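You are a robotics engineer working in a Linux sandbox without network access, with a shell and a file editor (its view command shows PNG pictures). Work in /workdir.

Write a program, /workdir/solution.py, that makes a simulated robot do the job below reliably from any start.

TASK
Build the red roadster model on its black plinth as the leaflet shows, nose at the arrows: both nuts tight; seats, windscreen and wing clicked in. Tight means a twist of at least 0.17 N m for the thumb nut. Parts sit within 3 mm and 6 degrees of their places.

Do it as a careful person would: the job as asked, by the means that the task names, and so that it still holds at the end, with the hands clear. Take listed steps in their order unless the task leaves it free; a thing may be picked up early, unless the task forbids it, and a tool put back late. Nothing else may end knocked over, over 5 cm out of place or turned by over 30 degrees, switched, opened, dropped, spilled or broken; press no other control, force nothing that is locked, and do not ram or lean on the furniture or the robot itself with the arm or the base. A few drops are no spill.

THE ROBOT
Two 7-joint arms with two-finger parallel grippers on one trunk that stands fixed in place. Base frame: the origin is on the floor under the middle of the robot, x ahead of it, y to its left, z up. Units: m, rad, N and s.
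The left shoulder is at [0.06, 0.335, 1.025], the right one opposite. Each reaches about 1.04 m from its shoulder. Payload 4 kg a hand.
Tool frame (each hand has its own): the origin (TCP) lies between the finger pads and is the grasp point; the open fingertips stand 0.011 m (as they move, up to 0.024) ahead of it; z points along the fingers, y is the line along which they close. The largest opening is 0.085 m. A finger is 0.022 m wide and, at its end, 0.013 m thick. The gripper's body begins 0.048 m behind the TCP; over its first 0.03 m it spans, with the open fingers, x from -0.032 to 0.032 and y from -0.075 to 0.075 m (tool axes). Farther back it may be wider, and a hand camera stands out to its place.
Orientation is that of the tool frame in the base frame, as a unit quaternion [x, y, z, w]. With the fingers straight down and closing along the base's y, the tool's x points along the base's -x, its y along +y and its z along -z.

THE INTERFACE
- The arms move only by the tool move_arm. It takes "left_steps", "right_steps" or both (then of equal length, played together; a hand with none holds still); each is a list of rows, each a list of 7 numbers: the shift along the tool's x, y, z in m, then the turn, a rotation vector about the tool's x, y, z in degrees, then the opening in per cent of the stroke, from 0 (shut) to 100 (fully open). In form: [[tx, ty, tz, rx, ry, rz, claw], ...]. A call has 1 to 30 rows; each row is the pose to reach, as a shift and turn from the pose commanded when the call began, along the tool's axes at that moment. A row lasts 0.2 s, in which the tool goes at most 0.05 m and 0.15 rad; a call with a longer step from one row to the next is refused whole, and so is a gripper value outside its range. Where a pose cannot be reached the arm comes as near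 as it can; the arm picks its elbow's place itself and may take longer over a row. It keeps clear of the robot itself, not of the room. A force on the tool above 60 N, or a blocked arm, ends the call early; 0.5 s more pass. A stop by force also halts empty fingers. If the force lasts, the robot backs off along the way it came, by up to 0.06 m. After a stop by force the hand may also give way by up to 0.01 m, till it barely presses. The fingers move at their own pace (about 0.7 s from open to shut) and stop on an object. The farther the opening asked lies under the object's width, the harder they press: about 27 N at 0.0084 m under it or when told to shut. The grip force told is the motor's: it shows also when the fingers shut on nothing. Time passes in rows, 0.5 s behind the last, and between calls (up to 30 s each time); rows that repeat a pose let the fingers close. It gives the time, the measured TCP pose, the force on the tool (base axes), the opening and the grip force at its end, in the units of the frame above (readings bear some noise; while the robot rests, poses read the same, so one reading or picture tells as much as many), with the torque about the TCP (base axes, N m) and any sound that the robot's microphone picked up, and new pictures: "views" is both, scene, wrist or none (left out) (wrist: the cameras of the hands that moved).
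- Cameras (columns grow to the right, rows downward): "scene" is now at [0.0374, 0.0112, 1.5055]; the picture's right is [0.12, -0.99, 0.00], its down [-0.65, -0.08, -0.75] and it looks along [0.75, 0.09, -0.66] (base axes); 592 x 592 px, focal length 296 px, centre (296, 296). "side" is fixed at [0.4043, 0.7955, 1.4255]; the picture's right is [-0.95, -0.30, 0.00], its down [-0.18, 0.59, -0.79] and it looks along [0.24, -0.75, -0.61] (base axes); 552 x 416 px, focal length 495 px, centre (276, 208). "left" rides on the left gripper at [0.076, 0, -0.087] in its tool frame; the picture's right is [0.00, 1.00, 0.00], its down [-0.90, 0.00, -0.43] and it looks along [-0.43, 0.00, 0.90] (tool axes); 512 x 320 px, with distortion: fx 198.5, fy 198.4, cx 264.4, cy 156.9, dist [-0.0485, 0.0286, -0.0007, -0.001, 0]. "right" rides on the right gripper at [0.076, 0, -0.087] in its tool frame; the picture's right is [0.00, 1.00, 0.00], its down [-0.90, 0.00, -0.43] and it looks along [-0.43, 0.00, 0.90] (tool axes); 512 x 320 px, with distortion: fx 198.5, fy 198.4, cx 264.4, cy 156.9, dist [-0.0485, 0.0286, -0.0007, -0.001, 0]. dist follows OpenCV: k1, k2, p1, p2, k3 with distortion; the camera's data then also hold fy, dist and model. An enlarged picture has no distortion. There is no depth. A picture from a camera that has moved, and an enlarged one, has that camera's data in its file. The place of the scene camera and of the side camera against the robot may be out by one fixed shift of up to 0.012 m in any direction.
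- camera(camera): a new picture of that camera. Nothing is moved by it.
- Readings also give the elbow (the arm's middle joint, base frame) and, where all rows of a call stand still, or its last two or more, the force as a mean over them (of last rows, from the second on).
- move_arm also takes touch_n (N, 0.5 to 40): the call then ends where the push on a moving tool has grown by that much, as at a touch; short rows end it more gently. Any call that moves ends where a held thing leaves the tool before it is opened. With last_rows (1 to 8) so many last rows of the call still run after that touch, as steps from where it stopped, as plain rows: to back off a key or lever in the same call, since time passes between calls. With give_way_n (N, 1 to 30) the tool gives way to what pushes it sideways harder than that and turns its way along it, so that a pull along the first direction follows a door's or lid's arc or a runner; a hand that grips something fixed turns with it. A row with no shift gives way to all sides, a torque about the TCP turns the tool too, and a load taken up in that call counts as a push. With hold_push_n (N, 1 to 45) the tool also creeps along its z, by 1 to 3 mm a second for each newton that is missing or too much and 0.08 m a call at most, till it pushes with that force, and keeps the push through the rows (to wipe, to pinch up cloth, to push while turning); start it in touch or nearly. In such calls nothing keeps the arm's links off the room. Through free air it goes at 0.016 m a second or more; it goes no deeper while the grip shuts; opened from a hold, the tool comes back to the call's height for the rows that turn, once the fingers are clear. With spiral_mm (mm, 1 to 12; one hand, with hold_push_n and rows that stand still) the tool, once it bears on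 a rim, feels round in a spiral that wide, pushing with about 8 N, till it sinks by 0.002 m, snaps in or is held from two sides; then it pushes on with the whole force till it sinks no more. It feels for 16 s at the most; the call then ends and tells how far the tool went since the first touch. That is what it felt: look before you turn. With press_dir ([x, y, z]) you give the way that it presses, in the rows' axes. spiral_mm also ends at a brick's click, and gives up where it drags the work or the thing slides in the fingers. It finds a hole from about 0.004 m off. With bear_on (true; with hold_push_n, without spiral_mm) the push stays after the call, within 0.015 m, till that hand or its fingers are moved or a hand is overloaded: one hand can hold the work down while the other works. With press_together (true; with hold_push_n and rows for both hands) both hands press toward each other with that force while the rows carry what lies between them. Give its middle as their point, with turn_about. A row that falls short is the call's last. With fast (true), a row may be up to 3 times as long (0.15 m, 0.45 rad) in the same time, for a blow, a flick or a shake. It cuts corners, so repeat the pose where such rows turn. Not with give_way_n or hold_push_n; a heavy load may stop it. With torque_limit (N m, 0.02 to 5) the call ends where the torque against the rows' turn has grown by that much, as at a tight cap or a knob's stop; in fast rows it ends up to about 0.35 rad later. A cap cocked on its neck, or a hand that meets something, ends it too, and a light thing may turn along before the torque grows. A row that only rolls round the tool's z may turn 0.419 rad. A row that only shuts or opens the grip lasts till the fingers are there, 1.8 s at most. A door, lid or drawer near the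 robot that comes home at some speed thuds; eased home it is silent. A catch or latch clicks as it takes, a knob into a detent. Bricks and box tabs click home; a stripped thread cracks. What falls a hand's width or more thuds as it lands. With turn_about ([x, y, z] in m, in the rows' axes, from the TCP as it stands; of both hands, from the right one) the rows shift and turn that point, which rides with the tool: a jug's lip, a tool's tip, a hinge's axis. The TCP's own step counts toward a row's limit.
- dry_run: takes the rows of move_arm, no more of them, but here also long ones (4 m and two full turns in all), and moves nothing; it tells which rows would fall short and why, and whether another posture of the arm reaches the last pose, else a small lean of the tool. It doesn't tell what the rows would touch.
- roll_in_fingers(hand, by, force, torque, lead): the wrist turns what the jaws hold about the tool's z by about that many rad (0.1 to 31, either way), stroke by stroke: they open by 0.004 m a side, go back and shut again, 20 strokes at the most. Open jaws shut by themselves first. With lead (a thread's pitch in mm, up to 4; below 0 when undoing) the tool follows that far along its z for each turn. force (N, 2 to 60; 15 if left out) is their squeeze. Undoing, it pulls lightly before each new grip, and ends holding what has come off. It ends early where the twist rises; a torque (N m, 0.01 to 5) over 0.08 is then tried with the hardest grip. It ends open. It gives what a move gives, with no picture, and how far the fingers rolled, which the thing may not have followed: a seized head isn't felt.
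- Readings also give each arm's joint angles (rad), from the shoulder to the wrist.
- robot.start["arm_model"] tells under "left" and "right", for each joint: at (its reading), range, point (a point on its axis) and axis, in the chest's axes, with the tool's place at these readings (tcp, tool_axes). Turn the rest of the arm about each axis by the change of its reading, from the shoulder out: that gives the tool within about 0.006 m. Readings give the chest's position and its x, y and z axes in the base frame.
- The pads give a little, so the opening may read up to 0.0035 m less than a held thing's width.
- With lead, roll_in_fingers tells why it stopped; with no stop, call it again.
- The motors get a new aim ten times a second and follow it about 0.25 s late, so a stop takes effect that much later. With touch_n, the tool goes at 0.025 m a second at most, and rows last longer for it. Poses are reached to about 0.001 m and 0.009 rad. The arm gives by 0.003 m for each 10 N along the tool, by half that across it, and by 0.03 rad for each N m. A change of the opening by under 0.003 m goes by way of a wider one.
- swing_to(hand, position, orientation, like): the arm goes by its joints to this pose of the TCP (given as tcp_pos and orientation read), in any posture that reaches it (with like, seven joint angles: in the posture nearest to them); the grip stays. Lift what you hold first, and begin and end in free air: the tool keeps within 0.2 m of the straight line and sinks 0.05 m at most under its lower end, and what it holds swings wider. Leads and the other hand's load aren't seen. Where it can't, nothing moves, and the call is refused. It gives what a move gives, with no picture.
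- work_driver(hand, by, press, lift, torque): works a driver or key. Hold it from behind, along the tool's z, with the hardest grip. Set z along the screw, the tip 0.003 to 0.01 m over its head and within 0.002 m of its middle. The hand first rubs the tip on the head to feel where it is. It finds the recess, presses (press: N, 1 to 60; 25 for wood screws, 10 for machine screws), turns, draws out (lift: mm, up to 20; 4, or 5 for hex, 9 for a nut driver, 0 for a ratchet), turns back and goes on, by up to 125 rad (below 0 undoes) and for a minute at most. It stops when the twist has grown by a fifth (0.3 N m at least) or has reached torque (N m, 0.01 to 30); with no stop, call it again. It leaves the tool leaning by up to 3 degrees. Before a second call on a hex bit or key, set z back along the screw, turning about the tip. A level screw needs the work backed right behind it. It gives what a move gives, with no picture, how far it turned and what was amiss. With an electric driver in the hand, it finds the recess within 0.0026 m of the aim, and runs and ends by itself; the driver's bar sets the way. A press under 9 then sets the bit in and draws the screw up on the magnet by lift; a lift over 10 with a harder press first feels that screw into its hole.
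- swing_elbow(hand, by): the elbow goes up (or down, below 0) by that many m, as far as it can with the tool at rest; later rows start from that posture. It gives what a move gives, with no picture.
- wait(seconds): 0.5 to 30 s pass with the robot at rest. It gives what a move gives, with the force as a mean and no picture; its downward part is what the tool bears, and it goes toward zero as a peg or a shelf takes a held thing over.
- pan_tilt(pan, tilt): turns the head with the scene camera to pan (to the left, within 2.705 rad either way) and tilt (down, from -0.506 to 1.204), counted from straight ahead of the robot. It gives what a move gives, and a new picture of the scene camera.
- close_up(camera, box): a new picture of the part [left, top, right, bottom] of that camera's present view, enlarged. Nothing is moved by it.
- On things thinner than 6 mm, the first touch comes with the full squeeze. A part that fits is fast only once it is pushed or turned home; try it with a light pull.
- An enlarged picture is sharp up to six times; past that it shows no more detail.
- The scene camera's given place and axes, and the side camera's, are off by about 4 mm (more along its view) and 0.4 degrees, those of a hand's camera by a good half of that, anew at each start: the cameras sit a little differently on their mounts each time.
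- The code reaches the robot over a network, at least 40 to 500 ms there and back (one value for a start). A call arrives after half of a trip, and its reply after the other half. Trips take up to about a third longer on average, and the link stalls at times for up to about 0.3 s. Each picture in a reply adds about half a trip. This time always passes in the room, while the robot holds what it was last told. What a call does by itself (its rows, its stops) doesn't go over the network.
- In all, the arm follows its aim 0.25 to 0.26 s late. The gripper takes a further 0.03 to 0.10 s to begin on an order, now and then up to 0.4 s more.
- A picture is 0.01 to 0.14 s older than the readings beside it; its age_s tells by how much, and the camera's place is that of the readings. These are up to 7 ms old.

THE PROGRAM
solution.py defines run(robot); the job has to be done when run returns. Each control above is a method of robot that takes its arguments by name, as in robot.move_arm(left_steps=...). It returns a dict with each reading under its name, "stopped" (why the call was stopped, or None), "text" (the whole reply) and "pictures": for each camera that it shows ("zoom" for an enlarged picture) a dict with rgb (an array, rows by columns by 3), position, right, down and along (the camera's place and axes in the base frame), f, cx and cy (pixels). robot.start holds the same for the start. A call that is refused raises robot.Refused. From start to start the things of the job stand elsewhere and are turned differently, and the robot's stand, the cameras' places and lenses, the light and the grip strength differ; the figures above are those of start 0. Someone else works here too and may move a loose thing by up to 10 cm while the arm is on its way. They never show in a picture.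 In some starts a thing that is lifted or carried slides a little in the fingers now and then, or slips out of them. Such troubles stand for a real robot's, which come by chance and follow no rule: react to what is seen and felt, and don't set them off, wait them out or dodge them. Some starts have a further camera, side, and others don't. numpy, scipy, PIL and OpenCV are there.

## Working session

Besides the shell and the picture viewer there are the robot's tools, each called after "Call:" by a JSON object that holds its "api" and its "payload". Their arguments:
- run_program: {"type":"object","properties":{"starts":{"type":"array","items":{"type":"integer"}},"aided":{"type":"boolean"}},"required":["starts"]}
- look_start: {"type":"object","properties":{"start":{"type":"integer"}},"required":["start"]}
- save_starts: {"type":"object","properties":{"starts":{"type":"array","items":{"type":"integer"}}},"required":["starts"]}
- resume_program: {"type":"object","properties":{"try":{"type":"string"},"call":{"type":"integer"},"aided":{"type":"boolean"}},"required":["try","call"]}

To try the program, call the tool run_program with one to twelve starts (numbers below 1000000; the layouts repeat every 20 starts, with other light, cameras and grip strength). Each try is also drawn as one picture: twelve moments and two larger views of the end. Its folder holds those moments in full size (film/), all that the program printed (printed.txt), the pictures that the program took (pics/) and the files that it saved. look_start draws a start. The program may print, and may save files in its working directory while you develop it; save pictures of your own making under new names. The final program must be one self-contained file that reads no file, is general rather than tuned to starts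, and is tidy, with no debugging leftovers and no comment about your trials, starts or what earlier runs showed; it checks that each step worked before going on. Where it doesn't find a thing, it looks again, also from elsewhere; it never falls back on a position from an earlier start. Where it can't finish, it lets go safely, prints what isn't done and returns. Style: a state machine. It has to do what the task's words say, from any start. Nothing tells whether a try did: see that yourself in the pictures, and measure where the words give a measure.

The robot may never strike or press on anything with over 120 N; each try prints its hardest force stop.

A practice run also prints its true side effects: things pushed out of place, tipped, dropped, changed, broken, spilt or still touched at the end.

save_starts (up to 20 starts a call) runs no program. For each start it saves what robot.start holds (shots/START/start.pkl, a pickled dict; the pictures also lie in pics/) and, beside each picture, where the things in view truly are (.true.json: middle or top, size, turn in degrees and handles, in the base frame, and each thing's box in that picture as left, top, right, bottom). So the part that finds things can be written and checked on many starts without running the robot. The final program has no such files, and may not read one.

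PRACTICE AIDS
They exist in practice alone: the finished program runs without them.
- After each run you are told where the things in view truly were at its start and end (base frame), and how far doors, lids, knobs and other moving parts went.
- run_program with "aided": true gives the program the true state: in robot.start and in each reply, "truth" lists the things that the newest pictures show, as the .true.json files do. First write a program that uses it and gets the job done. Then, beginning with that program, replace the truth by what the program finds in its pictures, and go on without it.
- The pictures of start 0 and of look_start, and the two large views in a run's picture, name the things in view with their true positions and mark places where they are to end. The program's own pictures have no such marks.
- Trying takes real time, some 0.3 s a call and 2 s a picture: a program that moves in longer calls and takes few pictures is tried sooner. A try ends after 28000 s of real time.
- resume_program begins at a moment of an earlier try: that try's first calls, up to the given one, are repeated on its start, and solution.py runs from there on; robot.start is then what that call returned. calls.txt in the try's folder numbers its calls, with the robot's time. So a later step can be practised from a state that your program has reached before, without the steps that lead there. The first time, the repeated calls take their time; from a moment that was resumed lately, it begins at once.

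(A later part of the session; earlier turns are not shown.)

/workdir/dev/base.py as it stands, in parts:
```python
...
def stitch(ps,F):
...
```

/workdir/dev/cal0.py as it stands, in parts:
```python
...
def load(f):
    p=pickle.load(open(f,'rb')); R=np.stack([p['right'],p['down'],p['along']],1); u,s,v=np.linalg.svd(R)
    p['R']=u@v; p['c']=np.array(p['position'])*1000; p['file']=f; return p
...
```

```bash
cd /workdir; cat src/b_parts.tpl; cat src/c_vision.py
```

```text
# ---------------------------------------------------------------------------------------------
# The kit
# ---------------------------------------------------------------------------------------------

def plinth_shape():
    length, width, stud, collar, collar_top = $158, $72, $68, $10.5, $5
    shank, thread, top = $2.6, $2.9, $70
    base, tip, middle, half = $130, $154, $57.3, $10
    solids = [box(-length, length, -width, width, -12, 0, DARK, 0.8)]
    for x in (-stud, stud):
        solids += [lathe((x, 0, 0), 2, [(0, collar), (collar_top, collar)], DARK),
                   lathe((x, 0, 0), 2, [(collar_top, shank), (56, shank)], CHROME),
                   lathe((x, 0, 0), 2, [(56, thread), (top - 1.5, thread), (top, 1.7)], CHROME)]
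    arrows = [Mark([(base, y - half, 0), (tip, y, 0), (base, y + half, 0), (base, y - half, 0)])
              for y in (-middle, middle)]
    return Shape(solids, arrows, spacing=2.0)


def pin(x, y, z0, z1, radius):
    return lathe((x, y, 0), 2, [(z0, radius), (z1 - 1.5, radius), (z1, radius - 1.3)], CHROME, 12)


def rib(x0, x1, y0, y1, top):
    return Solid(np.vstack([box(x0, x1, y0, y1, 4, top - 1.2, GREY).points,
                            box(x0 + 1.2, x1 - 1.2, y0 + 1.2, y1 - 1.2, 4, top, GREY).points]), GREY)


def pan_shape():
    strip, sill, block, nose, deck, seat = $27.3, $53, $21.7, $26.8, $24, $24
    fork_in, fork_out, fork_top, hole = $22.5, $27.3, $27, $3.4
    solids = [box($-141.5, $141.5, -strip, strip, 0, 4, GREY, 0.4),
              box($-61, $62, -sill, sill, 0, 4, GREY, 0.4),
              box($36, $79, -block, block, 4, deck, GREY, 0.8),
              box($-76, $-44, -block, block, 4, deck, GREY, 0.8),
              box($115, $141, -nose, nose, 4, deck, DARK, 0.8),
              box($-141.5, $-102, -nose, nose, 4, deck, DARK, 0.8),
              pin($122, 0, deck, 31, 3), pin($-109, 0, deck, 31, 3),
              rib($-24, $12, -2.2, 2.2, $9)]
    for side in (1, -1):
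        solids += [pin($50, side * $44, 4, $12, 3), pin($-51, side * $44, 4, $12, 3),
                   pin($27, side * $32, 4, $11, 2.4),
                   rib($-28, $-11, side * seat - 4.2, side * seat + 4.2, $9)]
        for axle in ($91.3, $-88.5):
            y0, y1 = side * fork_in, side * fork_out
            solids += [box(axle - 7.6, axle + 7.6, y0, y1, 4, $14, GREY)]
            solids += [Solid([(axle + way * dx, y, z) for y in (y0, y1) for dx, z in
                              ((2.7, 12), (2.7, fork_top - 4), (5, fork_top), (7.6, fork_top),
                               (7.6, 12))], GREY) for way in (1, -1)]
    return Shape(solids, [Mark(circle((x, 0, deck), hole)) for x in ($67.5, $-67.5)], spacing=2.0)


def wheels_shape():
    inner, outer, tyre, bevel, sleeve, grip = $47, $61, $21, $2.5, $22, $5.5
    solids = [lathe((0, 0, 0), 1, [(-inner, 2.3), (inner, 2.3)], CHROME, 16),
              lathe((0, 0, 0), 1, [(-sleeve, grip - 2), (3 - sleeve, grip), (sleeve - 3, grip),
                                   (sleeve, grip - 2)], DARK, 16)]
    for side in (1, -1):
        rings = [(inner, tyre - bevel), (inner + 2, tyre), (outer - 2, tyre), (outer, tyre - bevel)]
        solids.append(lathe((0, 0, 0), 1, [(side * y, r) for y, r in rings], DARK, 40))
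    return Shape(solids)


def dashboard_shape():
    half, width, top, slot, gap = $6.7, $44, $42, $20, $2.2
    x, y, z = $-12.7, $23.5, $32.5
    solids = [box(-half, half, -width, width, 0, top, DARK, 1.2)]
    solids += tube(circle((x, y, z), $8.4, 0, 12), 1.3, ORANGE)
    return Shape(solids, [outline(-gap, gap, -slot, slot, top),
                          Mark(circle((-half, 0, $34.5), 3.2, 0, 12), (-1, 0, 0))])


def console_shape():
    half, width, high = $24.3, $5.3, $20
    profile = [(-half, 0), (half, 0), (half, high), ($15, high), (-half, $14.5)]
    x, z = $4.5, $23
    return Shape([Solid([(x, y, z) for x, z in profile for y in (-width, width)], DARK),
                  *tube([(x, 0, z - 0.1), (x, 0, z)], 2.2, CHROME)], spacing=1.0)


def seat_shape():
    width, back, head = $13.7, $13.7, $7.5
    return Shape([box($-16.5, $17.5, -width, width, 0, $10, ORANGE, 1.8),
                  box($-17, $-6.5, -back, back, 8, $41, ORANGE, 2.5),
                  box($-17, $-8.5, -head, head, 39, $51, ORANGE, 2.3)], spacing=1.0)


def panel(profile, width, crown):
    """A curved body panel from (x, height of its sides)."""
    return loft([[(x, -width, 0), (x, width, 0)]
                 + [(x, k * width, z + crown * (1 - k * k)) for k in (-1, -0.5, 0, 0.5, 1)]
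                 for x, z in profile], RED)


def bonnet_shape():
    profile = [($-54, $20), (-25, $21.5), (0, $22.7), (12, $22), (24, $19.5), (35, $16),
               (45, $10.5), ($54, $4)]
    x, radius, top = $-23, $12.5, $28.5
    return Shape(panel(profile, $27, $1.3) + [lathe((x, 0, 0), 2, [(15, radius), (top, radius)], RED)],
                 [Mark(circle((x, 0, top), $3.3))])


def deck_shape():
    profile = [($-51, $16), (-47, $20), (-42, $22.5), (-25, $25), (0, $26.3), (12, $26),
               (30, $24), ($51, $21.5)]
    x, radius, top = $25.5, $12.5, $28.5
    hoop_x, hoop_y, hoop_z, hoop_r, slot = $45, $20, $22.8, $2.8, $2.8
    marks = [Mark(circle((x, 0, top), $3.3)), outline($-41.5, $-25.5, -slot, slot, $24, $26.2)]
    marks += [Mark(circle((hoop_x, y, hoop_z), hoop_r, n=16)) for y in (-hoop_y, hoop_y)]
    return Shape(panel(profile, $27, $1.3) + [lathe((x, 0, 0), 2, [(15, radius), (top, radius)], RED)],
                 marks)


def nut_shape():
    radius, top = $11.8, $10.5
    return Shape([lathe((0, 0, 0), 2, [(0, radius), (top, radius)], GREY, 32)],
                 [Mark(circle((0, 0, top), $3.2))], spacing=1.0)


def flank_shape(side):
    """side is 1 for the left flank and -1 for the right one."""
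    inner, door, rear, front, arch, arch_z = 27.5, $45.5, $-42.3, $34, $25.3, $11.5
    axles = ($-89, $91.3)
    # x, underside, inner top, top, outermost y
    table = np.array([($-145.3, $3.5, $36, $38, $46), (-141, $2.5, $40.3, $42, $52),
                      (-133, $1.3, $43.3, $45, $56.5), (-115, 0, $45.5, $47.5, $60),
                      (-100, 0, $46.7, $48.5, $63), (-89, 0, $47.2, $49, $63.5),
                      (-75, 0, $46, $48, $62.5), (-63, 0, $44.7, $46.5, $60),
                      (-42, 0, $42.2, $44, $58), (-20, 0, 40, $41.5, $57), (0, 0, 40, $40.5, $56.5),
                      (18, 0, 40, $41, $57), (34, 0, $40.7, $42.5, $58), (66, 0, $42.2, $44, $59.5),
                      (80, 0, $43, $45, $62), (91, 0, $43.3, $45.5, $62.5),
                      (104, 0, $41.8, $44, $61.5), (117, 0, $38.5, $40.5, $58),
                      (128, $1, $34.3, $36, $55), (137, $2.2, $29.3, $31, $49),
                      ($143.8, $3.5, $24, $26, $41)])
    tuck, low, high, ridge, shoulder_y, shoulder_z = $3, $0.35, $0.7, $0.65, $0.9, $0.9

    def section(x, wall, arched):
        under, inner_top, top, outer = (np.interp(x, table[:, 0], column) for column in table.T[1:])
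        span, height = outer - inner, top - under
        points = [(outer - tuck, under), (outer, under + low * height), (outer, under + high * height),
                  (inner + shoulder_y * span, under + shoulder_z * height),
                  (inner + ridge * span, top), (wall, inner_top if wall == inner else top), (wall, under)]
        rise = arch_z + np.sqrt(max(arch ** 2 - min((x - a) ** 2 for a in axles), 0)) if arched else 0
        return [(x, side * y, max(z, rise)) for y, z in points]

    stations = table[:, 0]
    runs = [([*stations[:3], axles[0] - arch], inner, False), ([axles[0] + arch, rear], inner, False),
            ([rear, *stations[9:12], front], door, False), ([front, 50, axles[1] - arch], inner, False),
            ([axles[1] + arch, *stations[-3:]], inner, False)]
    runs += [(a - arch * np.cos(np.linspace(0, np.pi, 11)), inner, True) for a in axles]
    return Shape([solid for xs, wall, arched in runs
                  for solid in loft([section(x, wall, arched) for x in xs], RED)], spacing=2.0)


def windscreen_shape():
    """The origin is under the sill, above the middle of the tab."""
    sill, width = $3.7, $44
    foot, top = ($0, $43, $3.3), ($-17, $39.5, $25)
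    corners = [(x + dx, side * y, z) for x, y, z in (foot, top)
               for side in (1, -1) for dx in (-0.01, 0.01)]
    return Shape([box(-sill, sill, -width, width, 0, $2.7, DARK, 0.3), Solid(corners, DARK, 1.2),
                  box(-1.7, 1.7, -19.5, 19.5, -9, 0, DARK)])


def wing_shape():
    """The origin is on the top of the blade."""
    chord, span, plate, outer = $10.5, $47.3, $12.5, $49.5
    solids = [box(-chord, chord, -span, span, -$4, 0, DARK, 1.3),
              box(-7.3, 7.3, -2.3, 2.3, -29, -3, DARK, 0.4)]
    solids += [box(-plate, plate, side * span, side * outer, -$8.5, $3.3, RED, 0.8) for side in (1, -1)]
    return Shape(solids)


def hoop_shape():
    """The origin is in the middle of the top bar."""
    half, bend = $20, $9
    quarter = [(half - bend * (1 - np.sin(a)), -bend * (1 - np.cos(a)))
               for a in np.linspace(0, np.pi / 2, 5)] + [(half, -33)]
    path = [(0, -y, z) for y, z in quarter[::-1]] + [(0, y, z) for y, z in quarter]
    return Shape(tube(path, $2.1, CHROME), spacing=1.0)


def hoop_stand_shape():
    half, width, top, hole = $8, $30, $12, $20
    return Shape([box(-half, half, -width, width, 0, top, BROWN, 0.5)],
                 [Mark(circle((0, y, top), 2.9, n=16)) for y in (-hole, hole)])


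# ---------------------------------------------------------------------------------------------
# Pictures
# ---------------------------------------------------------------------------------------------

def camera_pose(picture):
    """The pose that the robot gives for a picture's camera: x right, y down, z ahead."""
    u, _, vt = np.linalg.svd(np.stack([picture[k] for k in ("right", "down", "along")], axis=1))
    return frame(u @ vt, 1000 * np.asarray(picture["position"], float))


def sample(image, uv):
    flat = uv.reshape(-1, 2).astype(np.float32)
    padded = np.vstack([flat, np.zeros((-len(flat) % 1000, 2), np.float32)]).reshape(-1, 1000, 2)
    values = cv2.remap(image, padded, None, cv2.INTER_LINEAR, borderMode=cv2.BORDER_CONSTANT)
    return values.reshape(padded.size // 2, -1)[:len(flat)].reshape(*uv.shape[:-1], -1)


class View:
    """An enlarged picture. `mount` is how its camera truly sits against the given pose."""

    def __init__(self, picture, mount, screens=()):
        self.rgb, self.given = picture["rgb"], camera_pose(picture)
        self.pose, self.screens = self.given @ mount, list(screens)
        self.f, self.centre = picture["f"], np.array([picture["cx"], picture["cy"]]) - 0.5
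        self.limits = np.array(self.rgb.shape[1::-1]) - 1
        tones = cv2.GaussianBlur(np.log(self.rgb.astype(np.float32) + 25), (0, 0), 0.9)
        light = tones.mean(axis=2, keepdims=True)
        tones = light + 2 * (tones - light)
        self.slopes = [cv2.Sobel(tones, -1, dx, 1 - dx, scale=0.125) for dx in (1, 0)]
        self.grain = float(np.median(np.linalg.norm(self.slopes[0], axis=2)))

    def pixels(self, local):
        """Where points given in the camera's frame show."""
        return local[..., :2] / np.maximum(local[..., 2:], 1.0) * self.f + self.centre

    def project(self, points):
        return self.pixels(carry(inverse(self.pose), points))

    def on_level(self, uv, height):
        """The points at a given height that show at some pixels."""
        uv = np.asarray(uv, float)
        rays = np.concatenate([(uv - self.centre) / self.f, np.ones_like(uv[..., :1])], axis=-1)
        rays, eye = rays @ self.pose[:3, :3].T, self.pose[:3, 3]
        return eye + rays * (height - eye[2]) / np.minimum(rays[..., 2:], -1e-6)

    def shows(self, uv, margin=3):
        return np.all((uv >= margin) & (uv <= self.limits - margin), axis=-1)

    def edges(self, shape, pose, camera=None):
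        """The edge points in this picture of a shape at a pose."""
        back, camera = inverse(pose), self.pose if camera is None else camera
        edges = shape.edges_seen(carry(back, camera[:3, 3]),
                                 [(other, back @ place) for other, place in self.screens])
        return edges.pick(self.shows(self.pixels(carry(inverse(camera) @ pose, edges.points))))

    def trace(self, edges, to_camera):
        """The pixels of edge points, the directions across them, and the pixels to a mm."""
        local = carry(to_camera, edges.points)
        uv = self.pixels(local)
        along = unit(self.pixels(carry(to_camera, edges.points + 0.1 * edges.tangent)) - uv)
        return uv, along[:, ::-1] * [1, -1], self.f / local[:, 2]

    def strength(self, uv, across):
        """How strongly the picture changes across a direction, and not along it."""
        dx, dy = (sample(slope, uv) for slope in self.slopes)
        nx, ny = across[..., :1], across[..., 1:]
        return np.maximum(np.linalg.norm(dx * nx + dy * ny, axis=-1)
                          - np.linalg.norm(dx * ny - dy * nx, axis=-1), 0)

    def clarity(self, strength):
        """An edge's strength as a figure from 0 to 1."""
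        return strength ** 2 / (strength ** 2 + (0.035 + 1.5 * self.grain) ** 2)

    def edges_near(self, uv, across, reach):
        """For each point, the offsets (px) and clarities of the best edges on a line across."""
        offsets = np.arange(-np.ceil(reach) - 1, np.ceil(reach) + 1.1, 0.5)
        line = uv[:, None] + offsets[:, None] * across[:, None]
        aside = 1.5 * across[:, None, ::-1] * [1, -1]
        level = np.mean([self.strength(line + k * aside, across[:, None]) for k in (-1, 1)], axis=0)
        before, here, after = level[:, :-4], level[:, 2:-2], level[:, 4:]
        peak = (here >= level[:, 1:-3]) & (here > level[:, 3:-1])
        finer = np.clip(0.5 * (after - before) / np.maximum(2 * here - before - after, 1e-9), -1, 1)
        best = np.argsort(-np.where(peak, here, 0), axis=1)[:, :5]
        return (np.take_along_axis(offsets[2:-2] + finer, best, 1),
                np.take_along_axis(np.where(peak, self.clarity(here), 0), best, 1))


@dataclass
class Fit:
    pose: np.ndarray
    score: float
    count: int
    doubt: np.ndarray


def align(shape, views, arrange, spread, reach, origin=None):
    """Finds the figures x that lay the shape's edges on those of the pictures.

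    arrange(x, view) gives the poses of the shape and of the camera; x is expected within
    `spread` of `origin`, and edges within `reach` mm of where they show for x = 0. Returns x,
    the share of edge points that are met, their number, and how unsure each figure is.
    """
    spread = np.asarray(spread, float)
    x = np.zeros(len(spread))
    origin = x.copy() if origin is None else origin

    def to_camera(x, view):
        pose, camera = arrange(x, view)
        return inverse(camera) @ pose

    information, score, count = np.diag(spread ** -2.0), 0.0, 0
    for wide in (reach, max(reach / 2.5, 0.8), 0.8):
        rows = []
        for view in views:
            edges = view.edges(shape, *arrange(x, view))
            if len(edges.index) < 3:
                continue
            uv, across, scale = view.trace(edges, to_camera(x, view))
            offsets, clarity = view.edges_near(uv, across, max(wide * np.median(scale), 3))
            rates = [((view.pixels(carry(to_camera(x + 0.01 * e, view), edges.points)) - uv)
                      * across).sum(1) / 0.01 for e in np.eye(len(x))]
            rows.append((offsets, clarity, np.stack(rates, 1), scale, edges.weight))
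        if not rows:
            return x, 0.0, 0, spread
        offsets, clarity, rates, scale, weight = (np.concatenate(column) for column in zip(*rows))
        noise = np.hypot(0.15 * scale, 0.5)[:, None]
        change = np.zeros(len(x))
        for blur in np.geomspace(wide / 1.6, wide / 5, 8):
            misses = offsets - (rates @ change)[:, None]
            belief = clarity * np.exp(-0.5 * (misses / np.hypot(blur * scale, 0.5)[:, None]) ** 2)
            belief /= belief.sum(1, keepdims=True) + 0.15
            belief *= 0.1 * weight[:, None] / noise ** 2
            information = (rates.T * belief.sum(1)) @ rates + np.diag(spread ** -2.0)
            change = np.linalg.solve(information, rates.T @ (belief * offsets).sum(1)
                                     + (origin - x) / spread ** 2)
        x = x + change
        misses = offsets - (rates @ change)[:, None]
        met = (clarity * np.exp(-0.5 * (misses / (2 * noise)) ** 2)).max(axis=1)
        score, count = float(np.average(met, weights=weight)), len(met)
    return x, score, count, np.sqrt(np.diag(np.linalg.inv(information)))
```

```bash
cd /workdir; cat dev/base.py; cat dev/pfit.py; cat /tmp/g.py; cat dev/mont.py; cat dev/ortho.py
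```

```text
import numpy as np, cv2, pickle
from scipy.spatial.transform import Rotation as Rot

DOWN = np.array([[-1.,0,0],[0,1,0],[0,0,-1]])
def rz(a): return Rot.from_euler('z',a,degrees=True).as_matrix()
def ry(a): return Rot.from_euler('y',a,degrees=True).as_matrix()
def rx(a): return Rot.from_euler('x',a,degrees=True).as_matrix()

class Bot:
    def __init__(s, robot):
        s.r=robot; s.last=robot.start; s.claw={'left':100.,'right':100.}
        s.n=0
    def pose(s,h):
        return np.array(s.last[h+'_tcp_pos']), Rot.from_quat(s.last[h+'_orientation']).as_matrix()
    def call(s,name,**k):
        o=getattr(s.r,name)(**k)
        if 'left_tcp_pos' in o: s.last=o
        return o
    def move(s,h,p=None,R=None,claw=None,step=0.04,astep=0.14,hold=0,**k):
        p0,R0=s.pose(h)
        p=p0 if p is None else np.array(p,float); R=R0 if R is None else R
        if claw is not None: s.claw[h]=claw
        d=R0.T@(p-p0); w=Rot.from_matrix(R0.T@R).as_rotvec()
        n=max(1,int(np.ceil(max(np.linalg.norm(d)/step,np.linalg.norm(w)/astep))))
        if n>30-hold:
            f=(29-hold)/n
            s.move(h,p0+f*(p-p0),R0@Rot.from_rotvec(w*f).as_matrix(),claw,step,astep,0,**k)
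            return s.move(h,p,R,claw,step,astep,hold,**k)
        rows=[[*(d*i/n),*np.degrees(w*i/n),s.claw[h]] for i in range(1,n+1)]
        rows+= [rows[-1]]*hold
        o=s.call('move_arm',**{h+'_steps':[[float(x) for x in r] for r in rows]},**k)
        if o['stopped']: print('STOPPED',o['stopped'])
        return o
    def save(s,pic,name,h=None):
        d=dict(pic); d['reading']={k:v for k,v in s.last.items() if k not in('pictures','arm_model')}
        pickle.dump(d,open(name+'.pkl','wb'))
        cv2.imwrite(name+'.png',pic['rgb'][...,::-1])
    def zoom(s,cam,box,name):
        o=s.r.close_up(camera=cam,box=box); p=o['pictures']['zoom']; s.save(p,name); return p
    def shot(s,cam,name):
        o=s.r.camera(camera=cam); p=o['pictures'][cam]; s.save(p,name); return p

CAM_P=np.array([0.076,0,-0.087])
def project(pic,X):
    X=np.atleast_2d(X)-pic['position']
    z=X@pic['along']; x=X@pic['right']/z; y=X@pic['down']/z
    if 'dist' in pic:
        k1,k2,p1,p2,k3=pic['dist']; r2=x*x+y*y; g=1+k1*r2+k2*r2*r2
        x,y=x*g+2*p1*x*y+p2*(r2+2*x*x), y*g+p1*(r2+2*y*y)+2*p2*x*y
    return np.stack([pic['f']*x+pic['cx'],pic['f']*y+pic['cy']],1)
def hand_cam(b,h):
    p,R=b.pose(h)
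    return dict(position=p+R@CAM_P,right=R@[0,1,0],down=R@[-0.9022,0,-0.4313],along=R@[-0.4313,0,0.9022],f=198.5,cx=264.4,cy=156.9,dist=[-0.0485,0.0286,-0.0007,-0.001,0])
def zoom_at(b,h,X,name,z=6.0):
    u,v=project(hand_cam(b,h),X)[0]
    w,hh=512/z/1.22/2,320/z/1.22/2
    u=np.clip(u,w,512-w); v=np.clip(v,hh,320-hh)
    return b.zoom(h,[int(round(u-w)),int(round(v-hh)),int(round(u+w)),int(round(v+hh))],name)
def view_pose(X,yaw,tilt,dist,off=12):
    """tool pose such that camera sees X at dist, looking 'tilt' deg from vertical toward heading yaw"""
    R=rz(yaw)@ry(-(tilt-off))@DOWN
    d=rz(yaw)@ry(-tilt)@np.array([0,0,-1.])
    c=np.array(X)-d*dist
    return c-R@CAM_P,R

def tiles(b,h,pts,name,F=900):
    """mosaic of enlarged pictures that covers the given world points"""
    uv=project(hand_cam(b,h),pts)
    u0,v0=np.clip(uv.min(0),0,[512,320]); u1,v1=np.clip(uv.max(0),0,[512,320])
    w=int(512*198.5/F); hh=int(320*198.5/F)
    nu=max(1,int(np.ceil((u1-u0)/(w-4)))); nv=max(1,int(np.ceil((v1-v0)/(hh-4))))
    us=(u0+u1)/2+(np.arange(nu)-(nu-1)/2)*(w-4); vs=(v0+v1)/2+(np.arange(nv)-(nv-1)/2)*(hh-4)
    ps=[]
    for u in us:
        for v in vs:
            uu=int(np.clip(u-w/2,0,512-w)); vv=int(np.clip(v-hh/2,0,320-hh))
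            ps.append(b.r.close_up(camera=h,box=[uu,vv,uu+w,vv+hh])['pictures']['zoom'])
    p=stitch(ps,F); b.save(p,name); return p
def stitch(ps,F):
    lo=np.min([[(0-p['cx'])/p['f'],(0-p['cy'])/p['f']] for p in ps],0)*F
    hi=np.max([[(p['rgb'].shape[1]-p['cx'])/p['f'],(p['rgb'].shape[0]-p['cy'])/p['f']] for p in ps],0)*F
    W,H=(hi-lo).astype(int); cx,cy=-lo
    out=np.zeros((H,W,3),np.uint8)
    for p in ps:
        s=F/p['f']
        # pixel centres at +0.5
        M=np.array([[s,0,cx-0.5-s*(p['cx']-0.5)],[0,s,cy-0.5-s*(p['cy']-0.5)]])
        w=cv2.warpAffine(p['rgb'],M,(W,H),flags=cv2.INTER_CUBIC,borderMode=cv2.BORDER_REPLICATE); m=cv2.warpAffine(np.ones(p['rgb'].shape[:2],np.uint8),M,(W,H),flags=cv2.INTER_NEAREST)
        out[m>0]=w[m>0]
    q={k:np.mean([p[k] for p in ps],0) for k in('position','right','down','along')}
    q.update(rgb=out,f=F,cx=cx,cy=cy); return q
def boxpts(c,s,m=0.004):
    c=np.array(c); s=np.array(s)/2+m
    return np.array([c+s*[i,j,k] for i in(-1,1) for j in(-1,1) for k in(-1,1)])
def goto(b,h,p,R,yaw_from,yaw_to,zsafe=0.93):
    p0,R0=b.pose(h)
    if abs(yaw_to-yaw_from)>1 or np.linalg.norm(p0-p)>0.15:
        b.move(h,[p0[0],p0[1],max(p0[2],zsafe)],rz(yaw_from)@DOWN)
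        n=int(np.ceil(abs(yaw_to-yaw_from)/120)) or 1
        for i in range(1,n+1):
            q=p0+(p-p0)*i/n; q[2]=max(zsafe,p[2])
            b.move(h,q,rz(yaw_from+(yaw_to-yaw_from)*i/n)@DOWN)
    o=b.move(h,p,R,hold=3)
    e=np.linalg.norm(b.pose(h)[0]-p)
    if e>0.004: print('short',h,p,e)
    return o

def lean_for(h,p,R,lim=0.715):
    """smallest lean toward the shoulder that brings the wrist within reach"""
    sh=np.array([0.06,0.335 if h=='left' else -0.335,1.025])
    d=np.array(p)-sh; d[2]=0; d/=np.linalg.norm(d); ax=np.cross(d,[0,0,1.])
    for a in np.arange(0,60,1.):
        Q=Rot.from_rotvec(ax*np.radians(a)).as_matrix()@R
        if np.linalg.norm(p-0.3095*Q[:,2]-sh)<lim: return Q,a
    return Q,a
"""parametric fit of the $-marked numbers in b_parts.tpl"""
import re,sys,glob,pickle,time
sys.path.insert(0,'/workdir/dev')
S='/workdir/src/'
exec(open(S+'a_geometry.py').read()); exec(open(S+'c_vision.py').read())
np.set_printoptions(precision=2,suppress=True,linewidth=170)
tpl=open(S+'b_parts.tpl').read(); pat=re.compile(r'\$(-?[\d.]+)')
Q=[float(m) for m in pat.findall(tpl)]
cnt=itertools.count(); exec(pat.sub(lambda m:f'Q[{next(cnt)}]',tpl))
def writeback(Q):
    c=iter(Q); open(S+'b_parts.tpl','w').write(pat.sub(lambda m:'$'+('%g'%(round(next(c),2)+0.0)),tpl))
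RealShape=Shape
def rawpoints(fn):
    global Shape
    Shape=lambda solids,marks=(),spacing=0:(np.vstack([s.points for s in solids]+[m.points for m in marks]),np.mean([s.radius for s in solids]))
    try: return fn()
    finally: Shape=RealShape
CAL=np.load('/workdir/dev/cal0.npy')
BAD=['dash_-180_40','screen_-180_40','wing_-180_40','console_-180_40','flr0_-180','flr1_-180','flr0_-270','flr1_-270','flr2_-270','pan_f_0_0','pan_m_0_0','pan_r_0_0','pan_f_90','pan_m_90','pan_r_90']
def getviews(pats):
    out=[]
    for pt in pats:
        for f in sorted(glob.glob(f'/workdir/runs/00[45]_start0/{pt}.pkl')):
            if any(b in f for b in BAD): continue
            p=pickle.load(open(f,'rb')); rd=p['reading']
            h=int(np.linalg.norm(np.array(rd['right_tcp_pos'])-p['position'])<np.linalg.norm(np.array(rd['left_tcp_pos'])-p['position']))
            v=View(p,step(CAL[h])); v.name=f.split('/')[-1][:-4]; v.h=h; out.append(v)
    return out
def draw(view,shape,pose,camera=None,s=1.0,crop=True,im=None):
    camera=view.pose if camera is None else camera
    e=view.edges(shape,pose,camera); uv=view.pixels(carry(inverse(camera)@pose,e.points))
    if im is None: im=cv2.resize(view.rgb,None,fx=s,fy=s,interpolation=cv2.INTER_CUBIC)
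    q=(uv+.5)*s-.5
    for p,r in zip(q,e.rim): cv2.circle(im,tuple(int(round(a*16)) for a in p),10,(0,255,0) if r else (0,200,255),-1,cv2.LINE_AA,4)
    if crop and len(q):
        a=np.maximum(q.min(0)-15,0).astype(int); b=(q.max(0)+15).astype(int); im=im[a[1]:b[1],a[0]:b[0]]
    return im
def pack(ims,out,W=1900):
    rows=[[]]; w=0
    for i in ims:
        if w+i.shape[1]>W and rows[-1]: rows.append([]); w=0
        rows[-1].append(i); w+=i.shape[1]+4
    from ortho import sheet; sheet(rows,out)
def pfit(items,reach=2.0,rounds=3,zsd=None,verbose=True,viewsd=0.12,calsd=1e-4,fsd=1e-6):
    """items: list of (fn, views, pose); shared Q"""
    Q0=np.array(Q); rp=[rawpoints(fn) for fn,_,_ in items]; idx=[]; D=[[] for _ in items]
    for i in range(len(Q)):
        Q[i]+=1e-3; d=[rawpoints(fn) for fn,_,_ in items]; Q[i]-=1e-3
        if any(np.abs(a[0]-b[0]).max()>0 for a,b in zip(d,rp)): idx.append(i)
    poses=[p for _,_,p in items]; allv=[v for _,vs,_ in items for v in vs]
    nq=len(idx); n=nq+6*len(items)+3*len(allv)+14; tot=np.zeros(n)
    sd=np.r_[[0.15 if 0<abs(Q0[i])<1 else 2.0 for i in idx],np.ravel([[2,2,z,.1,.1,1] for z in np.broadcast_to(zsd,len(items))]),[viewsd]*3*len(allv),[calsd*a for a in(2,2,2,.3,.3,.3,fsd)]*2]
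    for wide in [reach]*(rounds-2)+[1.0,0.7]:
        rows=[]; vi=0
        for k,(fn,views,_) in enumerate(items):
            sh=fn(); base=rawpoints(fn)[0]; dP=[]
            for i in idx:
                Q[i]+=1e-3; dP.append((rawpoints(fn)[0]-base)/1e-3); Q[i]-=1e-3
            for v in views:
                o=nq+6*len(items)+3*vi; vi+=1; oc=n-14+7*v.h; cam=shift(*tot[o:o+3])@v.pose@step(tot[oc:oc+6]); v.cam=cam; v.f0=getattr(v,'f0',v.f); v.f=v.f0*(1+tot[oc+6]/100); v.o=o
                e=v.edges(sh,poses[k],cam)
                if len(e.index)<3: continue
                T=inverse(cam)@poses[k]; uv,ac,sc=v.trace(e,T); off,cl=v.edges_near(uv,ac,wide*np.median(sc))
                J=np.zeros((len(uv),n)); en=sh.ends[e.index]; s=sh.share[e.index]
                g=lambda T,P:((v.pixels(carry(T,P))-uv)*ac).sum(1)/.01
                for j,d in enumerate(dP): J[:,j]=g(T,e.points+.01*(d[en[:,0]]*(1-s)+d[en[:,1]]*s))
                for j in range(6): J[:,nq+6*k+j]=g(T@step(.01*np.eye(6)[j]),e.points)
                for j in range(3): J[:,o+j]=g(inverse(shift(*.01*np.eye(3)[j])@cam)@poses[k],e.points)
                for j in range(6): J[:,oc+j]=g(inverse(cam@step(.01*np.eye(6)[j]))@poses[k],e.points)
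                J[:,oc+6]=((uv-v.centre)*ac).sum(1)/100
                rows.append((off,cl,J.astype(np.float32),sc,e.weight))
        off,cl,J,sc,w=(np.concatenate(c) for c in zip(*rows)); noise=np.hypot(.15*sc,.5)[:,None]; ch=np.zeros(n)
        for blur in np.geomspace(wide/1.6,wide/4,8):
            m=off-(J@ch)[:,None]; b=cl*np.exp(-.5*(m/np.hypot(blur*sc,.5)[:,None])**2); b/=b.sum(1,keepdims=True)+.15; b*=.2*w[:,None]/noise**2
            H=(J.T*b.sum(1))@J+np.diag(sd**-2.); ch=np.linalg.solve(H,J.T@(b*off).sum(1)-tot/sd**2)
        tot+=ch
        for j,i in enumerate(idx): Q[i]+=ch[j]
        for k in range(len(items)): poses[k]=poses[k]@step(ch[nq+6*k:nq+6*k+6])
        m=off-(J@ch)[:,None]; score=np.average((cl*np.exp(-.5*(m/(2*noise))**2)).max(1),weights=w)
    if verbose:
        print('score %.2f'%score,' '.join('%g>%.2f'%(Q0[i],Q[i]) for i in idx))
        for p in poses: print('   pose',as_step(p),'view shift rms %.2f'%tot[nq+6*len(items):-14].std())
    pfit.tot=tot
    return poses
def at(x,y,z): return shift(x,y,z)@turn(z=90.3)
ITEMS={'plinth':[(plinth_shape,['plinth*'],at(597.3,39.6,759.7))],'pan':[(pan_shape,['pan*'],at(743.3,39.7,748))],
'wheels':[(wheels_shape,['wheel*'],at(606.5,394,769))],'dash':[(dashboard_shape,['dash*'],at(732.5,-172.6,748))],
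'console':[(console_shape,['console*'],at(629,-211,748))],'seat':[(seat_shape,['seat*'],at(559.3,-185,748))],
'bonnet':[(bonnet_shape,['bonnet*'],at(563.5,289.5,748))],'deck':[(deck_shape,['deck*'],at(656.5,289.3,748))],
'nut':[(nut_shape,['nut*'],at(618,-320,748))],
'flank':[(lambda:flank_shape(1),['fll*'],at(882,207.5,748)),(lambda:flank_shape(-1),['flr*'],at(793,-128,748))],
'screen':[(windscreen_shape,['screen*'],at(732.5,-239,758.5))],'wing':[(wing_shape,['wing*'],at(732.5,-315.8,779.5))],
'hoop':[(hoop_shape,['hoop*'],at(746.5,289.5,783.5))],'stand':[(hoop_stand_shape,['hoop*'],at(746.5,289.5,748))]}
if __name__=='__main__':
    ims=[]
    for name in sys.argv[2:]:
        t=time.time(); it=[(fn,getviews(p),pose) for fn,p,pose in ITEMS[name]]; print(name,end=' ')
        poses=pfit(it,reach=2.5,rounds=5,zsd=2 if name in('plinth','wheels','screen','wing','hoop') else 0.1)
        for (fn,vs,_),p in zip(it,poses):
            sh=fn(); ims+=[draw(v,sh,p,v.cam,0.8) for v in vs[1::max(2,len(vs)//3)][:3]]
    pack(ims,'/tmp/m.png')
    if sys.argv[1]=='w': writeback(Q)
import sys; sys.path.insert(0,'/workdir/dev')
from pfit import *
import pfit as P
names=['plinth','pan','bonnet','deck','wheels','stand','console','seat','dash','nut']
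it=[(fn,getviews(p),pose) for n in names for fn,p,pose in ITEMS[n]]
poses=P.pfit(it,reach=2.2,rounds=5,zsd=[2 if n in('plinth','wheels') else .1 for n in names],calsd=1,fsd=float(sys.argv[1]),viewsd=0.2)
t=P.pfit.tot; print(t[-14:].reshape(2,7))
for _,vs,_ in it:
    print(' | '.join(v.name+str(t[v.o:v.o+3]) for v in vs))
if len(sys.argv)>2:
    writeback(Q); np.save('/workdir/dev/cal0.npy',[as_step(step(CAL[h])@step(t[-14:].reshape(2,7)[h,:6])) for h in(0,1)])
import sys
from PIL import Image, ImageDraw
import os
def mont(out, files, cols=3, scale=1.0):
    ims=[Image.open(f).convert('RGB') for f in files]
    ims=[i.resize((int(i.width*scale),int(i.height*scale)),Image.LANCZOS) for i in ims]
    w=max(i.width for i in ims); h=max(i.height for i in ims)
    rows=(len(ims)+cols-1)//cols
    W=Image.new('RGB',(w*cols,h*rows))
    for k,i in enumerate(ims):
        ImageDraw.Draw(i).text((3,3),os.path.basename(files[k]),fill=(0,255,0))
        W.paste(i,((k%cols)*w,(k//cols)*h))
    W.save(out)
if __name__=='__main__':
    mont(sys.argv[1],sys.argv[4:],int(sys.argv[2]),float(sys.argv[3]))
import sys; sys.path.insert(0,'/workdir/dev')
from cal0 import *
CAL=np.load('/workdir/dev/cal0.npy')
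def ld(name,h):
    f=glob.glob(f'/workdir/runs/00[45]_start0/{name}.pkl')[0]; p=load(f); p['c'],p['R']=fix(p,CAL[h]); return p
RC=np.array([[0,-1,0],[1,0,0],[0,0,1.]])  # part -> base
def ortho(p,org,axis,level,ur,vr,s=6,gain=1.0,R=RC):
    """axis: normal of plane in part frame; u,v the two others"""
    u=np.arange(ur[0],ur[1],1/s); v=np.arange(vr[1],vr[0],-1/s); U,V=np.meshgrid(u,v)
    P=np.zeros(U.shape+(3,)); o=[i for i in range(3) if i!=axis]; P[...,o[0]]=U; P[...,o[1]]=V; P[...,axis]=level
    uv=proj(p,P.reshape(-1,3)@R.T+org).reshape(U.shape+(2,)).astype(np.float32)
    im=cv2.remap(p['rgb'],uv[...,0],uv[...,1],cv2.INTER_CUBIC)
    im=(255*(im/255.)**(1/gain)).astype(np.uint8); ov=im.copy()
    for a in range(int(np.ceil(ur[0]/10))*10,int(ur[1]),10):
        x=int(round((a-ur[0])*s)); cv2.line(ov,(x,0),(x,im.shape[0]),(0,255,255),1)
    for a in range(int(np.ceil(vr[0]/10))*10,int(vr[1]),10):
        y=int(round((vr[1]-a)*s)); cv2.line(ov,(0,y),(im.shape[1],y),(0,255,255),1)
    im=cv2.addWeighted(im,.7,ov,.3,0)
    for a in range(int(np.ceil(ur[0]/10))*10,int(ur[1]),10):
        cv2.putText(im,str(a),(int((a-ur[0])*s)-10,12),0,.38,(0,0,255),1)
    for a in range(int(np.ceil(vr[0]/10))*10,int(vr[1]),10):
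        cv2.putText(im,str(a),(0,int((vr[1]-a)*s)+4),0,.38,(0,0,255),1)
    return im
def sheet(rows,out):
    rs=[]
    for r in rows:
        H=max(i.shape[0] for i in r); rs.append(np.hstack([np.pad(i,((0,H-i.shape[0]+4),(0,4),(0,0))) for i in r]))
    W=max(r.shape[1] for r in rs); cv2.imwrite(out,np.vstack([np.pad(r,((0,0),(0,W-r.shape[1]),(0,0))) for r in rs])[...,::-1])
```

```bash
cd /workdir; cp /tmp/g.py dev/gfit.py; cp src/b_parts.tpl dev/b_parts_0.tpl; cp dev/cal0.npy dev/cal0_old.npy; time python3 dev/gfit.py 1e-6 w | cut -c1-1500; ls runs/002_start0 runs/003_start0 | head -80; cat solution.py
```

```text
score 0.81 158>159.59 72>71.54 68>66.92 10.5>10.85 5>6.09 2.6>2.92 2.9>2.97 70>71.19 130>130.79 154>155.27 57.3>58.04 10>10.20 27.3>27.87 53>53.80 21.7>21.77 26.8>27.34 24>24.94 24>24.00 22.5>22.42 27.3>27.42 27>23.09 3.4>3.43 -141.5>-142.94 141.5>142.77 -61>-60.14 62>61.52 36>34.66 79>78.39 -76>-76.12 -44>-42.29 115>115.47 141>142.19 -141.5>-142.83 -102>-102.15 122>121.43 -109>-108.25 -24>-22.29 12>6.92 9>10.98 50>49.55 44>43.88 12>13.26 -51>-51.20 44>43.88 12>13.28 27>26.59 32>31.91 11>12.36 -28>-25.25 -11>-9.33 9>10.01 91.3>91.41 -88.5>-88.11 14>13.65 67.5>66.49 -67.5>-67.20 47>46.95 61>61.91 21>21.93 2.5>2.01 22>21.63 5.5>5.92 6.7>6.88 44>45.21 42>42.87 20>20.35 2.2>2.28 -12.7>-13.00 23.5>23.97 32.5>32.96 8.4>9.19 34.5>35.64 24.3>24.84 5.3>5.87 20>20.69 15>15.59 14.5>14.86 4.5>4.50 23>23.00 13.7>14.41 13.7>14.32 7.5>7.84 -16.5>-16.20 17.5>18.58 10>10.57 -17>-17.12 -6.5>-6.25 41>41.38 -17>-18.07 -8.5>-9.33 51>52.42 -54>-58.43 20>20.12 21.5>22.09 22.7>23.20 22>21.43 19.5>20.47 16>15.26 10.5>9.17 54>51.79 4>3.83 -23>-26.00 12.5>12.92 28.5>29.68 27>27.91 1.3>2.16 3.3>3.41 -51>-51.18 16>16.04 20>20.10 22.5>22.55 25>25.13 26.3>26.87 26>26.81 24>24.44 51>52.52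 21.5>21.91 25.5>26.57 12.5>12.79 28.5>29.77 45>46.52 20>19.96 22.8>23.62 2.8>2.88 2.8>2.82 3.3>3.40 -41.5>-41.56 -25.5>-24.97 24>24.98 26.2>27.30 27>27.96 1.3>2.26 11.8>12.04 10.5>10.33 3.2>3.40 45.5>45.50 -42.3>-42.30 34>34.00 25.3>25.30 11.5>11.50 -89>-89.00 91.3>91.30 -145.3>-145.30 3.5>3.50 36>36.00 38>38.00 46>46.00 2
   pose [597.47  39.34 759.55  -0.04   0.03  90.01] view shift rms 0.16
   pose [743.42  39.7  747.92  -0.08  -0.01  90.01] view shift rms 0.16
   pose [563.5  292.66 747.99  -0.09   0.1   89.96] view shift rms 0.16
   pose [656.65 288.78 747.94  -0.01  -0.05  89.97] view shift rms 0.16
   pose [606.49 393.3  769.71  -0.05  -0.05  90.03] view shift rms 0.16
   pose [746.33 289.36 747.91  -0.01  -0.01  89.93] view shift rms 0.16
   pose [ 629.04 -210.74  747.92   -0.06   -0.06   89.96] view shift rms 0.16
   pose [ 558.97 -185.41  747.98   -0.01   -0.07   89.99] view shift rms 0.16
   pose [ 732.93 -172.65  747.94    0.01   -0.08   89.99] view shift rms 0.16
   pose [ 618.04 -320.78  748.04   -0.09    0.01   90.13] view shift rms 0.16
[[ 0.4   1.43 -2.29  0.15 -0.17  0.27  0.  ]
 [ 0.03 -0.92 -3.05 -0.36 -0.01  0.13 -0.  ]]
plinth_f_0_0[-0.12 -0.18 -0.24] | plinth_f_0_50[-0.39 -0.31 -0.16] | plinth_f_180_0[-0.05  0.03 -0.16] | plinth_f_270_45[-0.09 -0.12 -0.26] | plinth_f_90_45[ 0.   -0.07  0.09] | plinth_r_0_0[-0.17  0.05 -0.08] | plinth_r_0_50[-0.07  0.13  0.09] | plinth_r_180_0[ 0.22 -0.05  0.61] | plinth_r_270_45[-0.08 -0.26 -0.08] | plinth_r_90_45[-0.08  0.25 -0.02] | plinthR_-180_10[ 0.21  0.07 -0.4 ] | plinthR_-270_40[0.36 0.24 0.15] | plinthR_-90_30[ 0.43  0.09 -0.2 ] | plinthR_0_20[-0.17  0.15  0.66]
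pan_f_0_50[ 0.08 -0.05 -0.14] | pan_f_180_0[-0.   -0.13  0.15] | pan_f_270_45[-0.   -0.43  0.13] | pan_m_0_50[ 0.19  0.11 -0.02] | pan_m_180_0[0.03 0.09 0.24] | pan_m_270_45[-0.03  0.1  -0.11] | pan_r_0_50[-0.01  0.05 -0.01] | pan_r_180_0[-0.12  0.04  0.16] | pan_r_270_45[-0.14  0.21 -0.11]
bonnet_0_0[-0.25  0.19  0.05] | bonnet_0_50[ 0.07 -0.25 -0.15] | bonnet_180_0[0.08 0.22 0.11] | bonnet_270_45[ 0.03 -0.12 -0.19] | bonnet_90_45[ 0.07 -0.06  0.22]
deck_0_0[-0.14 -0.21  0.  ] | deck_0_50[0.16 0.12 0.07] | deck_180_0[-0.07  0.23 -0.02] | deck_270_45[ 0.21 -0.14 -0.01] | deck_90_45[-0.16  0.01  0.19]
wheel_0_0[-0.04 -0.04  0.15] | wheel_0_50[ 0.06  0.22 -0.09] | wheel_180_0[ 0.13 -0.13  0.12] | wheel_270_45[-0.04 -0.08 -0.18] | wheel_90_45[-0.11  0.04 -0.01]
hoop_0_0[-0.19  0.04  0.03] | hoop_0_50[ 0.04 -0.01  0.01] | hoop_180_0[-0.04  0.04  0.04] | hoop_270_45[ 0.27 -0.26  0.15] | hoop_90_45[-0.07  0.2   0.14]
console_-180_0[ 0.21  0.03 -0.04] | console_-270_50[-0.17  0.11  0.13] | console_-90_50[ 0.02 -0.11  0.07] | console_0_0[-0.17 -0.08  0.06] | console_0_50[0.12 0.05 0.08]
seat_-180_0[ 0.07 -0.09 -0.07] | seat_-180_40[-0.1   0.17  0.14] | seat_-270_50[0.09 0.06 0.12] | seat_-90_50[ 0.03  0.02 -0.1 ] | seat_0_0[-0.1  -0.03  0.06] | seat_0_50[ 0.01 -0.13 -0.06]
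dash_-180_0[-0.18  0.08  0.02] | dash_-270_50[ 0.01 -0.04  0.36] | dash_-90_50[ 0.1  -0.14  0.02] | dash_0_0[-0.1   0.02 -0.01] | dash_0_50[ 0.16  0.08 -0.14]
nut_-180_0[0.04 0.11 0.04] | nut_-180_40[-0.06 -0.15  0.18] | nut_-270_50[ 0.17 -0.03  0.03] | nut_-90_50[ 0.06  0.04 -0.2 ] | nut_0_0[-0.17  0.05  0.  ] | nut_0_50[-0.05 -0.02 -0.21]
runs/002_start0:
calls.txt
film
film.png
l0.pkl
l0.png
pics
printed.txt
solution.py

runs/003_start0:
calls.txt
film
film.png
l0.pkl
l0.png
leaf_0_0.pkl
leaf_0_0.png
leaf_0_1.pkl
leaf_0_1.png
leaf_0_2.pkl
leaf_0_2.png
leaf_0_3.pkl
leaf_0_3.png
leaf_0_4.pkl
leaf_0_4.png
leaf_1_0.pkl
leaf_1_0.png
leaf_1_1.pkl
leaf_1_1.png
leaf_1_2.pkl
leaf_1_2.png
leaf_1_3.pkl
leaf_1_3.png
leaf_1_4.pkl
leaf_1_4.png
leaf_2_0.pkl
leaf_2_0.png
leaf_2_1.pkl
leaf_2_1.png
leaf_2_2.pkl
leaf_2_2.png
leaf_2_3.pkl
leaf_2_3.png
leaf_2_4.pkl
leaf_2_4.png
leaf_3_0.pkl
leaf_3_0.png
leaf_3_1.pkl
leaf_3_1.png
leaf_3_2.pkl
leaf_3_2.png
leaf_3_3.pkl
leaf_3_3.png
leaf_3_4.pkl
leaf_3_4.png
leaf_4_0.pkl
leaf_4_0.png
leaf_4_1.pkl
leaf_4_1.png
leaf_4_2.pkl
leaf_4_2.png
leaf_4_3.pkl
leaf_4_3.png
leaf_4_4.pkl
leaf_4_4.png
pics
printed.txt
solution.py
import sys; sys.path.insert(0,'/workdir/dev')
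from base import *
def run(robot):
    b=Bot(robot)
    b.move('right',[0.5,-0.45,1.05],DOWN)
    for h,yc,sg in(('left',0.208,1),('right',-0.128,-1)):
        y=0
        for yaw,tilt in[(0,55),(0,30),(90*sg,40),(180*sg,0),(270*sg,40)]:
            for k,dy in enumerate((0.095,0,-0.095)):
                c=np.array([0.837,yc+dy,0.773])
                p,R=view_pose(c,yaw,tilt,0.21,off=12 if tilt else 0)
                cam=p+R@CAM_P
                for it in range(3):
                    Q,a=lean_for(h,p,R); p=cam-Q@CAM_P
                p[2]=max(p[2],0.86)
                goto(b,h,p,Q,y,yaw); y=yaw
                tiles(b,h,boxpts(c,[0.04,0.11,0.05]),f'fl{h[0]}{k}_{yaw}_{tilt}',F=750)
        goto(b,h,np.array([0.5,0.45*sg,1.05]),DOWN,y,0)
    h='right'; y=0
    for yaw,tilt in[(0,20),(-90,30),(-180,10),(-270,40)]:
        c=np.array([0.6,0.14,0.765])
        p,R=view_pose(c,yaw,tilt,0.24,off=12)
        Q,a=lean_for(h,p,R)
        goto(b,h,p,Q,y,yaw); y=yaw
        tiles(b,h,boxpts(c,[0.15,0.14,0.02]),f'plinthR_{yaw}_{tilt}',F=700)
    goto(b,h,np.array([0.6,-0.1,0.9]),DOWN,y,0)
    np.set_printoptions(precision=5,suppress=True)
    def rep(o,tag):
        c=o['pictures']['right']; print(tag,o['time_s'],o['right_tcp_pos'],o['right_orientation'],o['right_contact_force'],c['position'],c['right'],c['along'])
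    def rows(r,**k): return b.call('move_arm',right_steps=r,views='wrist',**k)
    z=[0,0,0,0,0,0,100]
    rep(rows([z]),'still'); rep(rows([z]*5),'still')
    for d in(0.0005,0.0005,-0.001,0.002,-0.0003,0.01,-0.01):
        rep(rows([[d,0,0,0,0,0,100]]),f'x {d}'); rep(rows([z]*3),'still')
    for d in(0.0005,-0.001,0.01):
        rep(rows([[0,0,d,0,0,0,100]]),f'z {d}'); rep(rows([z]*3),'still')
    for d in(0.3,-0.3,2):
        rep(rows([[0,0,0,d,0,0,100]]),f'rx {d}'); rep(rows([z]*3),'still')
    for c in(100,80,60,40,20,10,0):
        o=rows([[0,0,0,0,0,0,c]]); print(c,o['right_opening'],o['right_finger_force'])
        tiles(b,h,np.array([b.pose(h)[0]+b.pose(h)[1]@[i*0.012,j*(0.02+c*0.0004),k] for i in(-1,1) for j in(-1,1) for k in(-0.02,0.028)]),f'fing_{c}',F=500)
    print(o['text'])
real	1m26.353s
user	1m53.944s
sys	0m11.657s
```

View /workdir/start0/pics/000_scene.png

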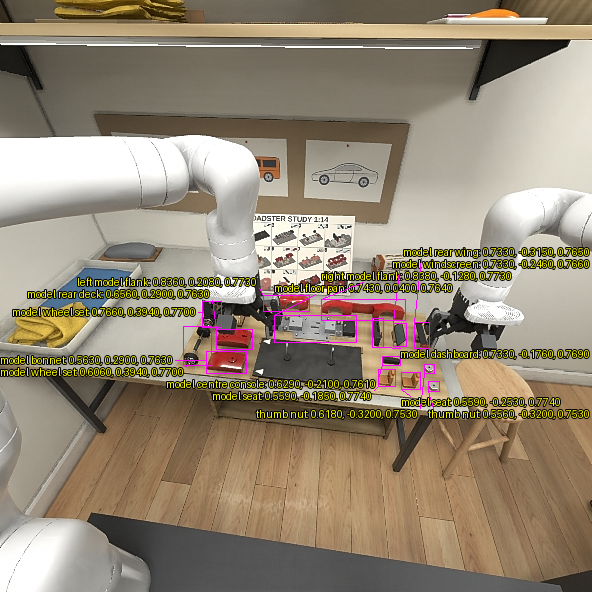

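View /workdir/start0/pics/000_side.png

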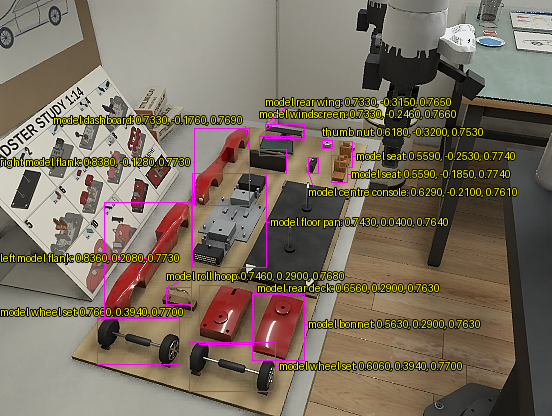

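```bash
cd /workdir; cat > /tmp/leaf.py <<'E'
import sys; sys.path.insert(0,'/workdir/dev')
from base import *
import glob
ps=[pickle.load(open(f,'rb')) for f in sorted(glob.glob('/workdir/runs/003_start0/leaf_*.pkl'))]
print(ps[0]['f'],ps[0]['rgb'].shape)
q=stitch(ps,ps[0]['f']*0.85); print(q['rgb'].shape); cv2.imwrite('/tmp/leaf.png',q['rgb'][...,::-1])
E
python3 /tmp/leaf.py; sed -i "s/at(563.5,289.5,748)/at(563.5,292.66,748)/; s/turn(z=90.3)/turn(z=90)/" dev/pfit.py; python3 dev/pfit.py n flank screen wing hoop | cut -c1-1200
```

```text
1259.0 (320, 512, 3)
(1262, 2080, 3)
flank score 0.64 45.5>45.94 -42.3>-41.24 34>34.25 25.3>25.54 11.5>12.06 -89>-88.16 91.3>91.66 -145.3>-145.10 3.5>3.73 36>37.23 38>38.39 46>45.47 2.5>3.19 40.3>40.86 42>41.85 52>51.63 1.3>1.58 43.3>44.33 45>46.72 56.5>56.93 45.5>46.23 47.5>48.51 60>61.42 46.7>47.40 48.5>50.31 63>63.98 47.2>47.80 49>50.64 63.5>64.92 46>47.02 48>50.18 62.5>62.48 44.7>45.18 46.5>47.21 60>61.51 42.2>43.00 44>44.74 58>59.54 41.5>41.51 57>57.84 40.5>40.64 56.5>56.95 41>41.11 57>57.51 40.7>41.03 42.5>42.54 58>58.18 42.2>42.68 44>44.90 59.5>60.40 43>43.58 45>46.07 62>62.96 43.3>43.85 45.5>49.02 62.5>63.26 41.8>42.75 44>46.10 61.5>63.10 38.5>39.50 40.5>42.68 58>59.90 1>0.87 34.3>36.05 36>38.23 55>56.59 2.2>2.73 29.3>31.04 31>32.76 49>52.71 143.8>144.62 3.5>3.78 24>25.50 26>25.28 41>41.48 3>2.17 0.35>0.26 0.7>0.69 0.65>0.62 0.9>0.93 0.9>0.87 3.7>3.70 44>44.00 0>0.00 43>43.00 3.3>3.30 -17>-17.00 39.5>39.50 25>25.00 2.7>2.70 10.5>10.50 47.3>47.30 12.5>12.50 49.5>49.50 4>4.00 8.5>8.50 3.3>3.30 20>20.00 9>9.00 2.1>2.10 7.86>7.86 29.95>29.95 12.18>12.18 20.12>20.12
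   pose [882.52 207.55 748.06  -0.07   0.01  90.02] view shift rms 0.11
   pose [ 792.14 -128.53  747.86   -0.12   -0.01   90.  ] view shift rms 0.11
screen score 0.78 3.7>3.16 44>45.37 0>-0.98 43>41.92 3.3>3.11 -17>-19.48 39.5>36.87 25>24.03 2.7>0.98
   pose [ 732.97 -238.06  758.14   -0.05   -0.01   90.06] view shift rms 0.09
wing score 0.86 10.5>10.86 47.3>48.64 12.5>12.73 49.5>49.54 4>1.81 8.5>7.90 3.3>3.74
   pose [ 732.98 -315.63  777.61   -0.06   -0.04   89.96] view shift rms 0.09
hoop score 0.73 20>20.16 9>8.03
   pose [746.18 289.69 784.5    0.     0.01  89.77] view shift rms 0.05
```

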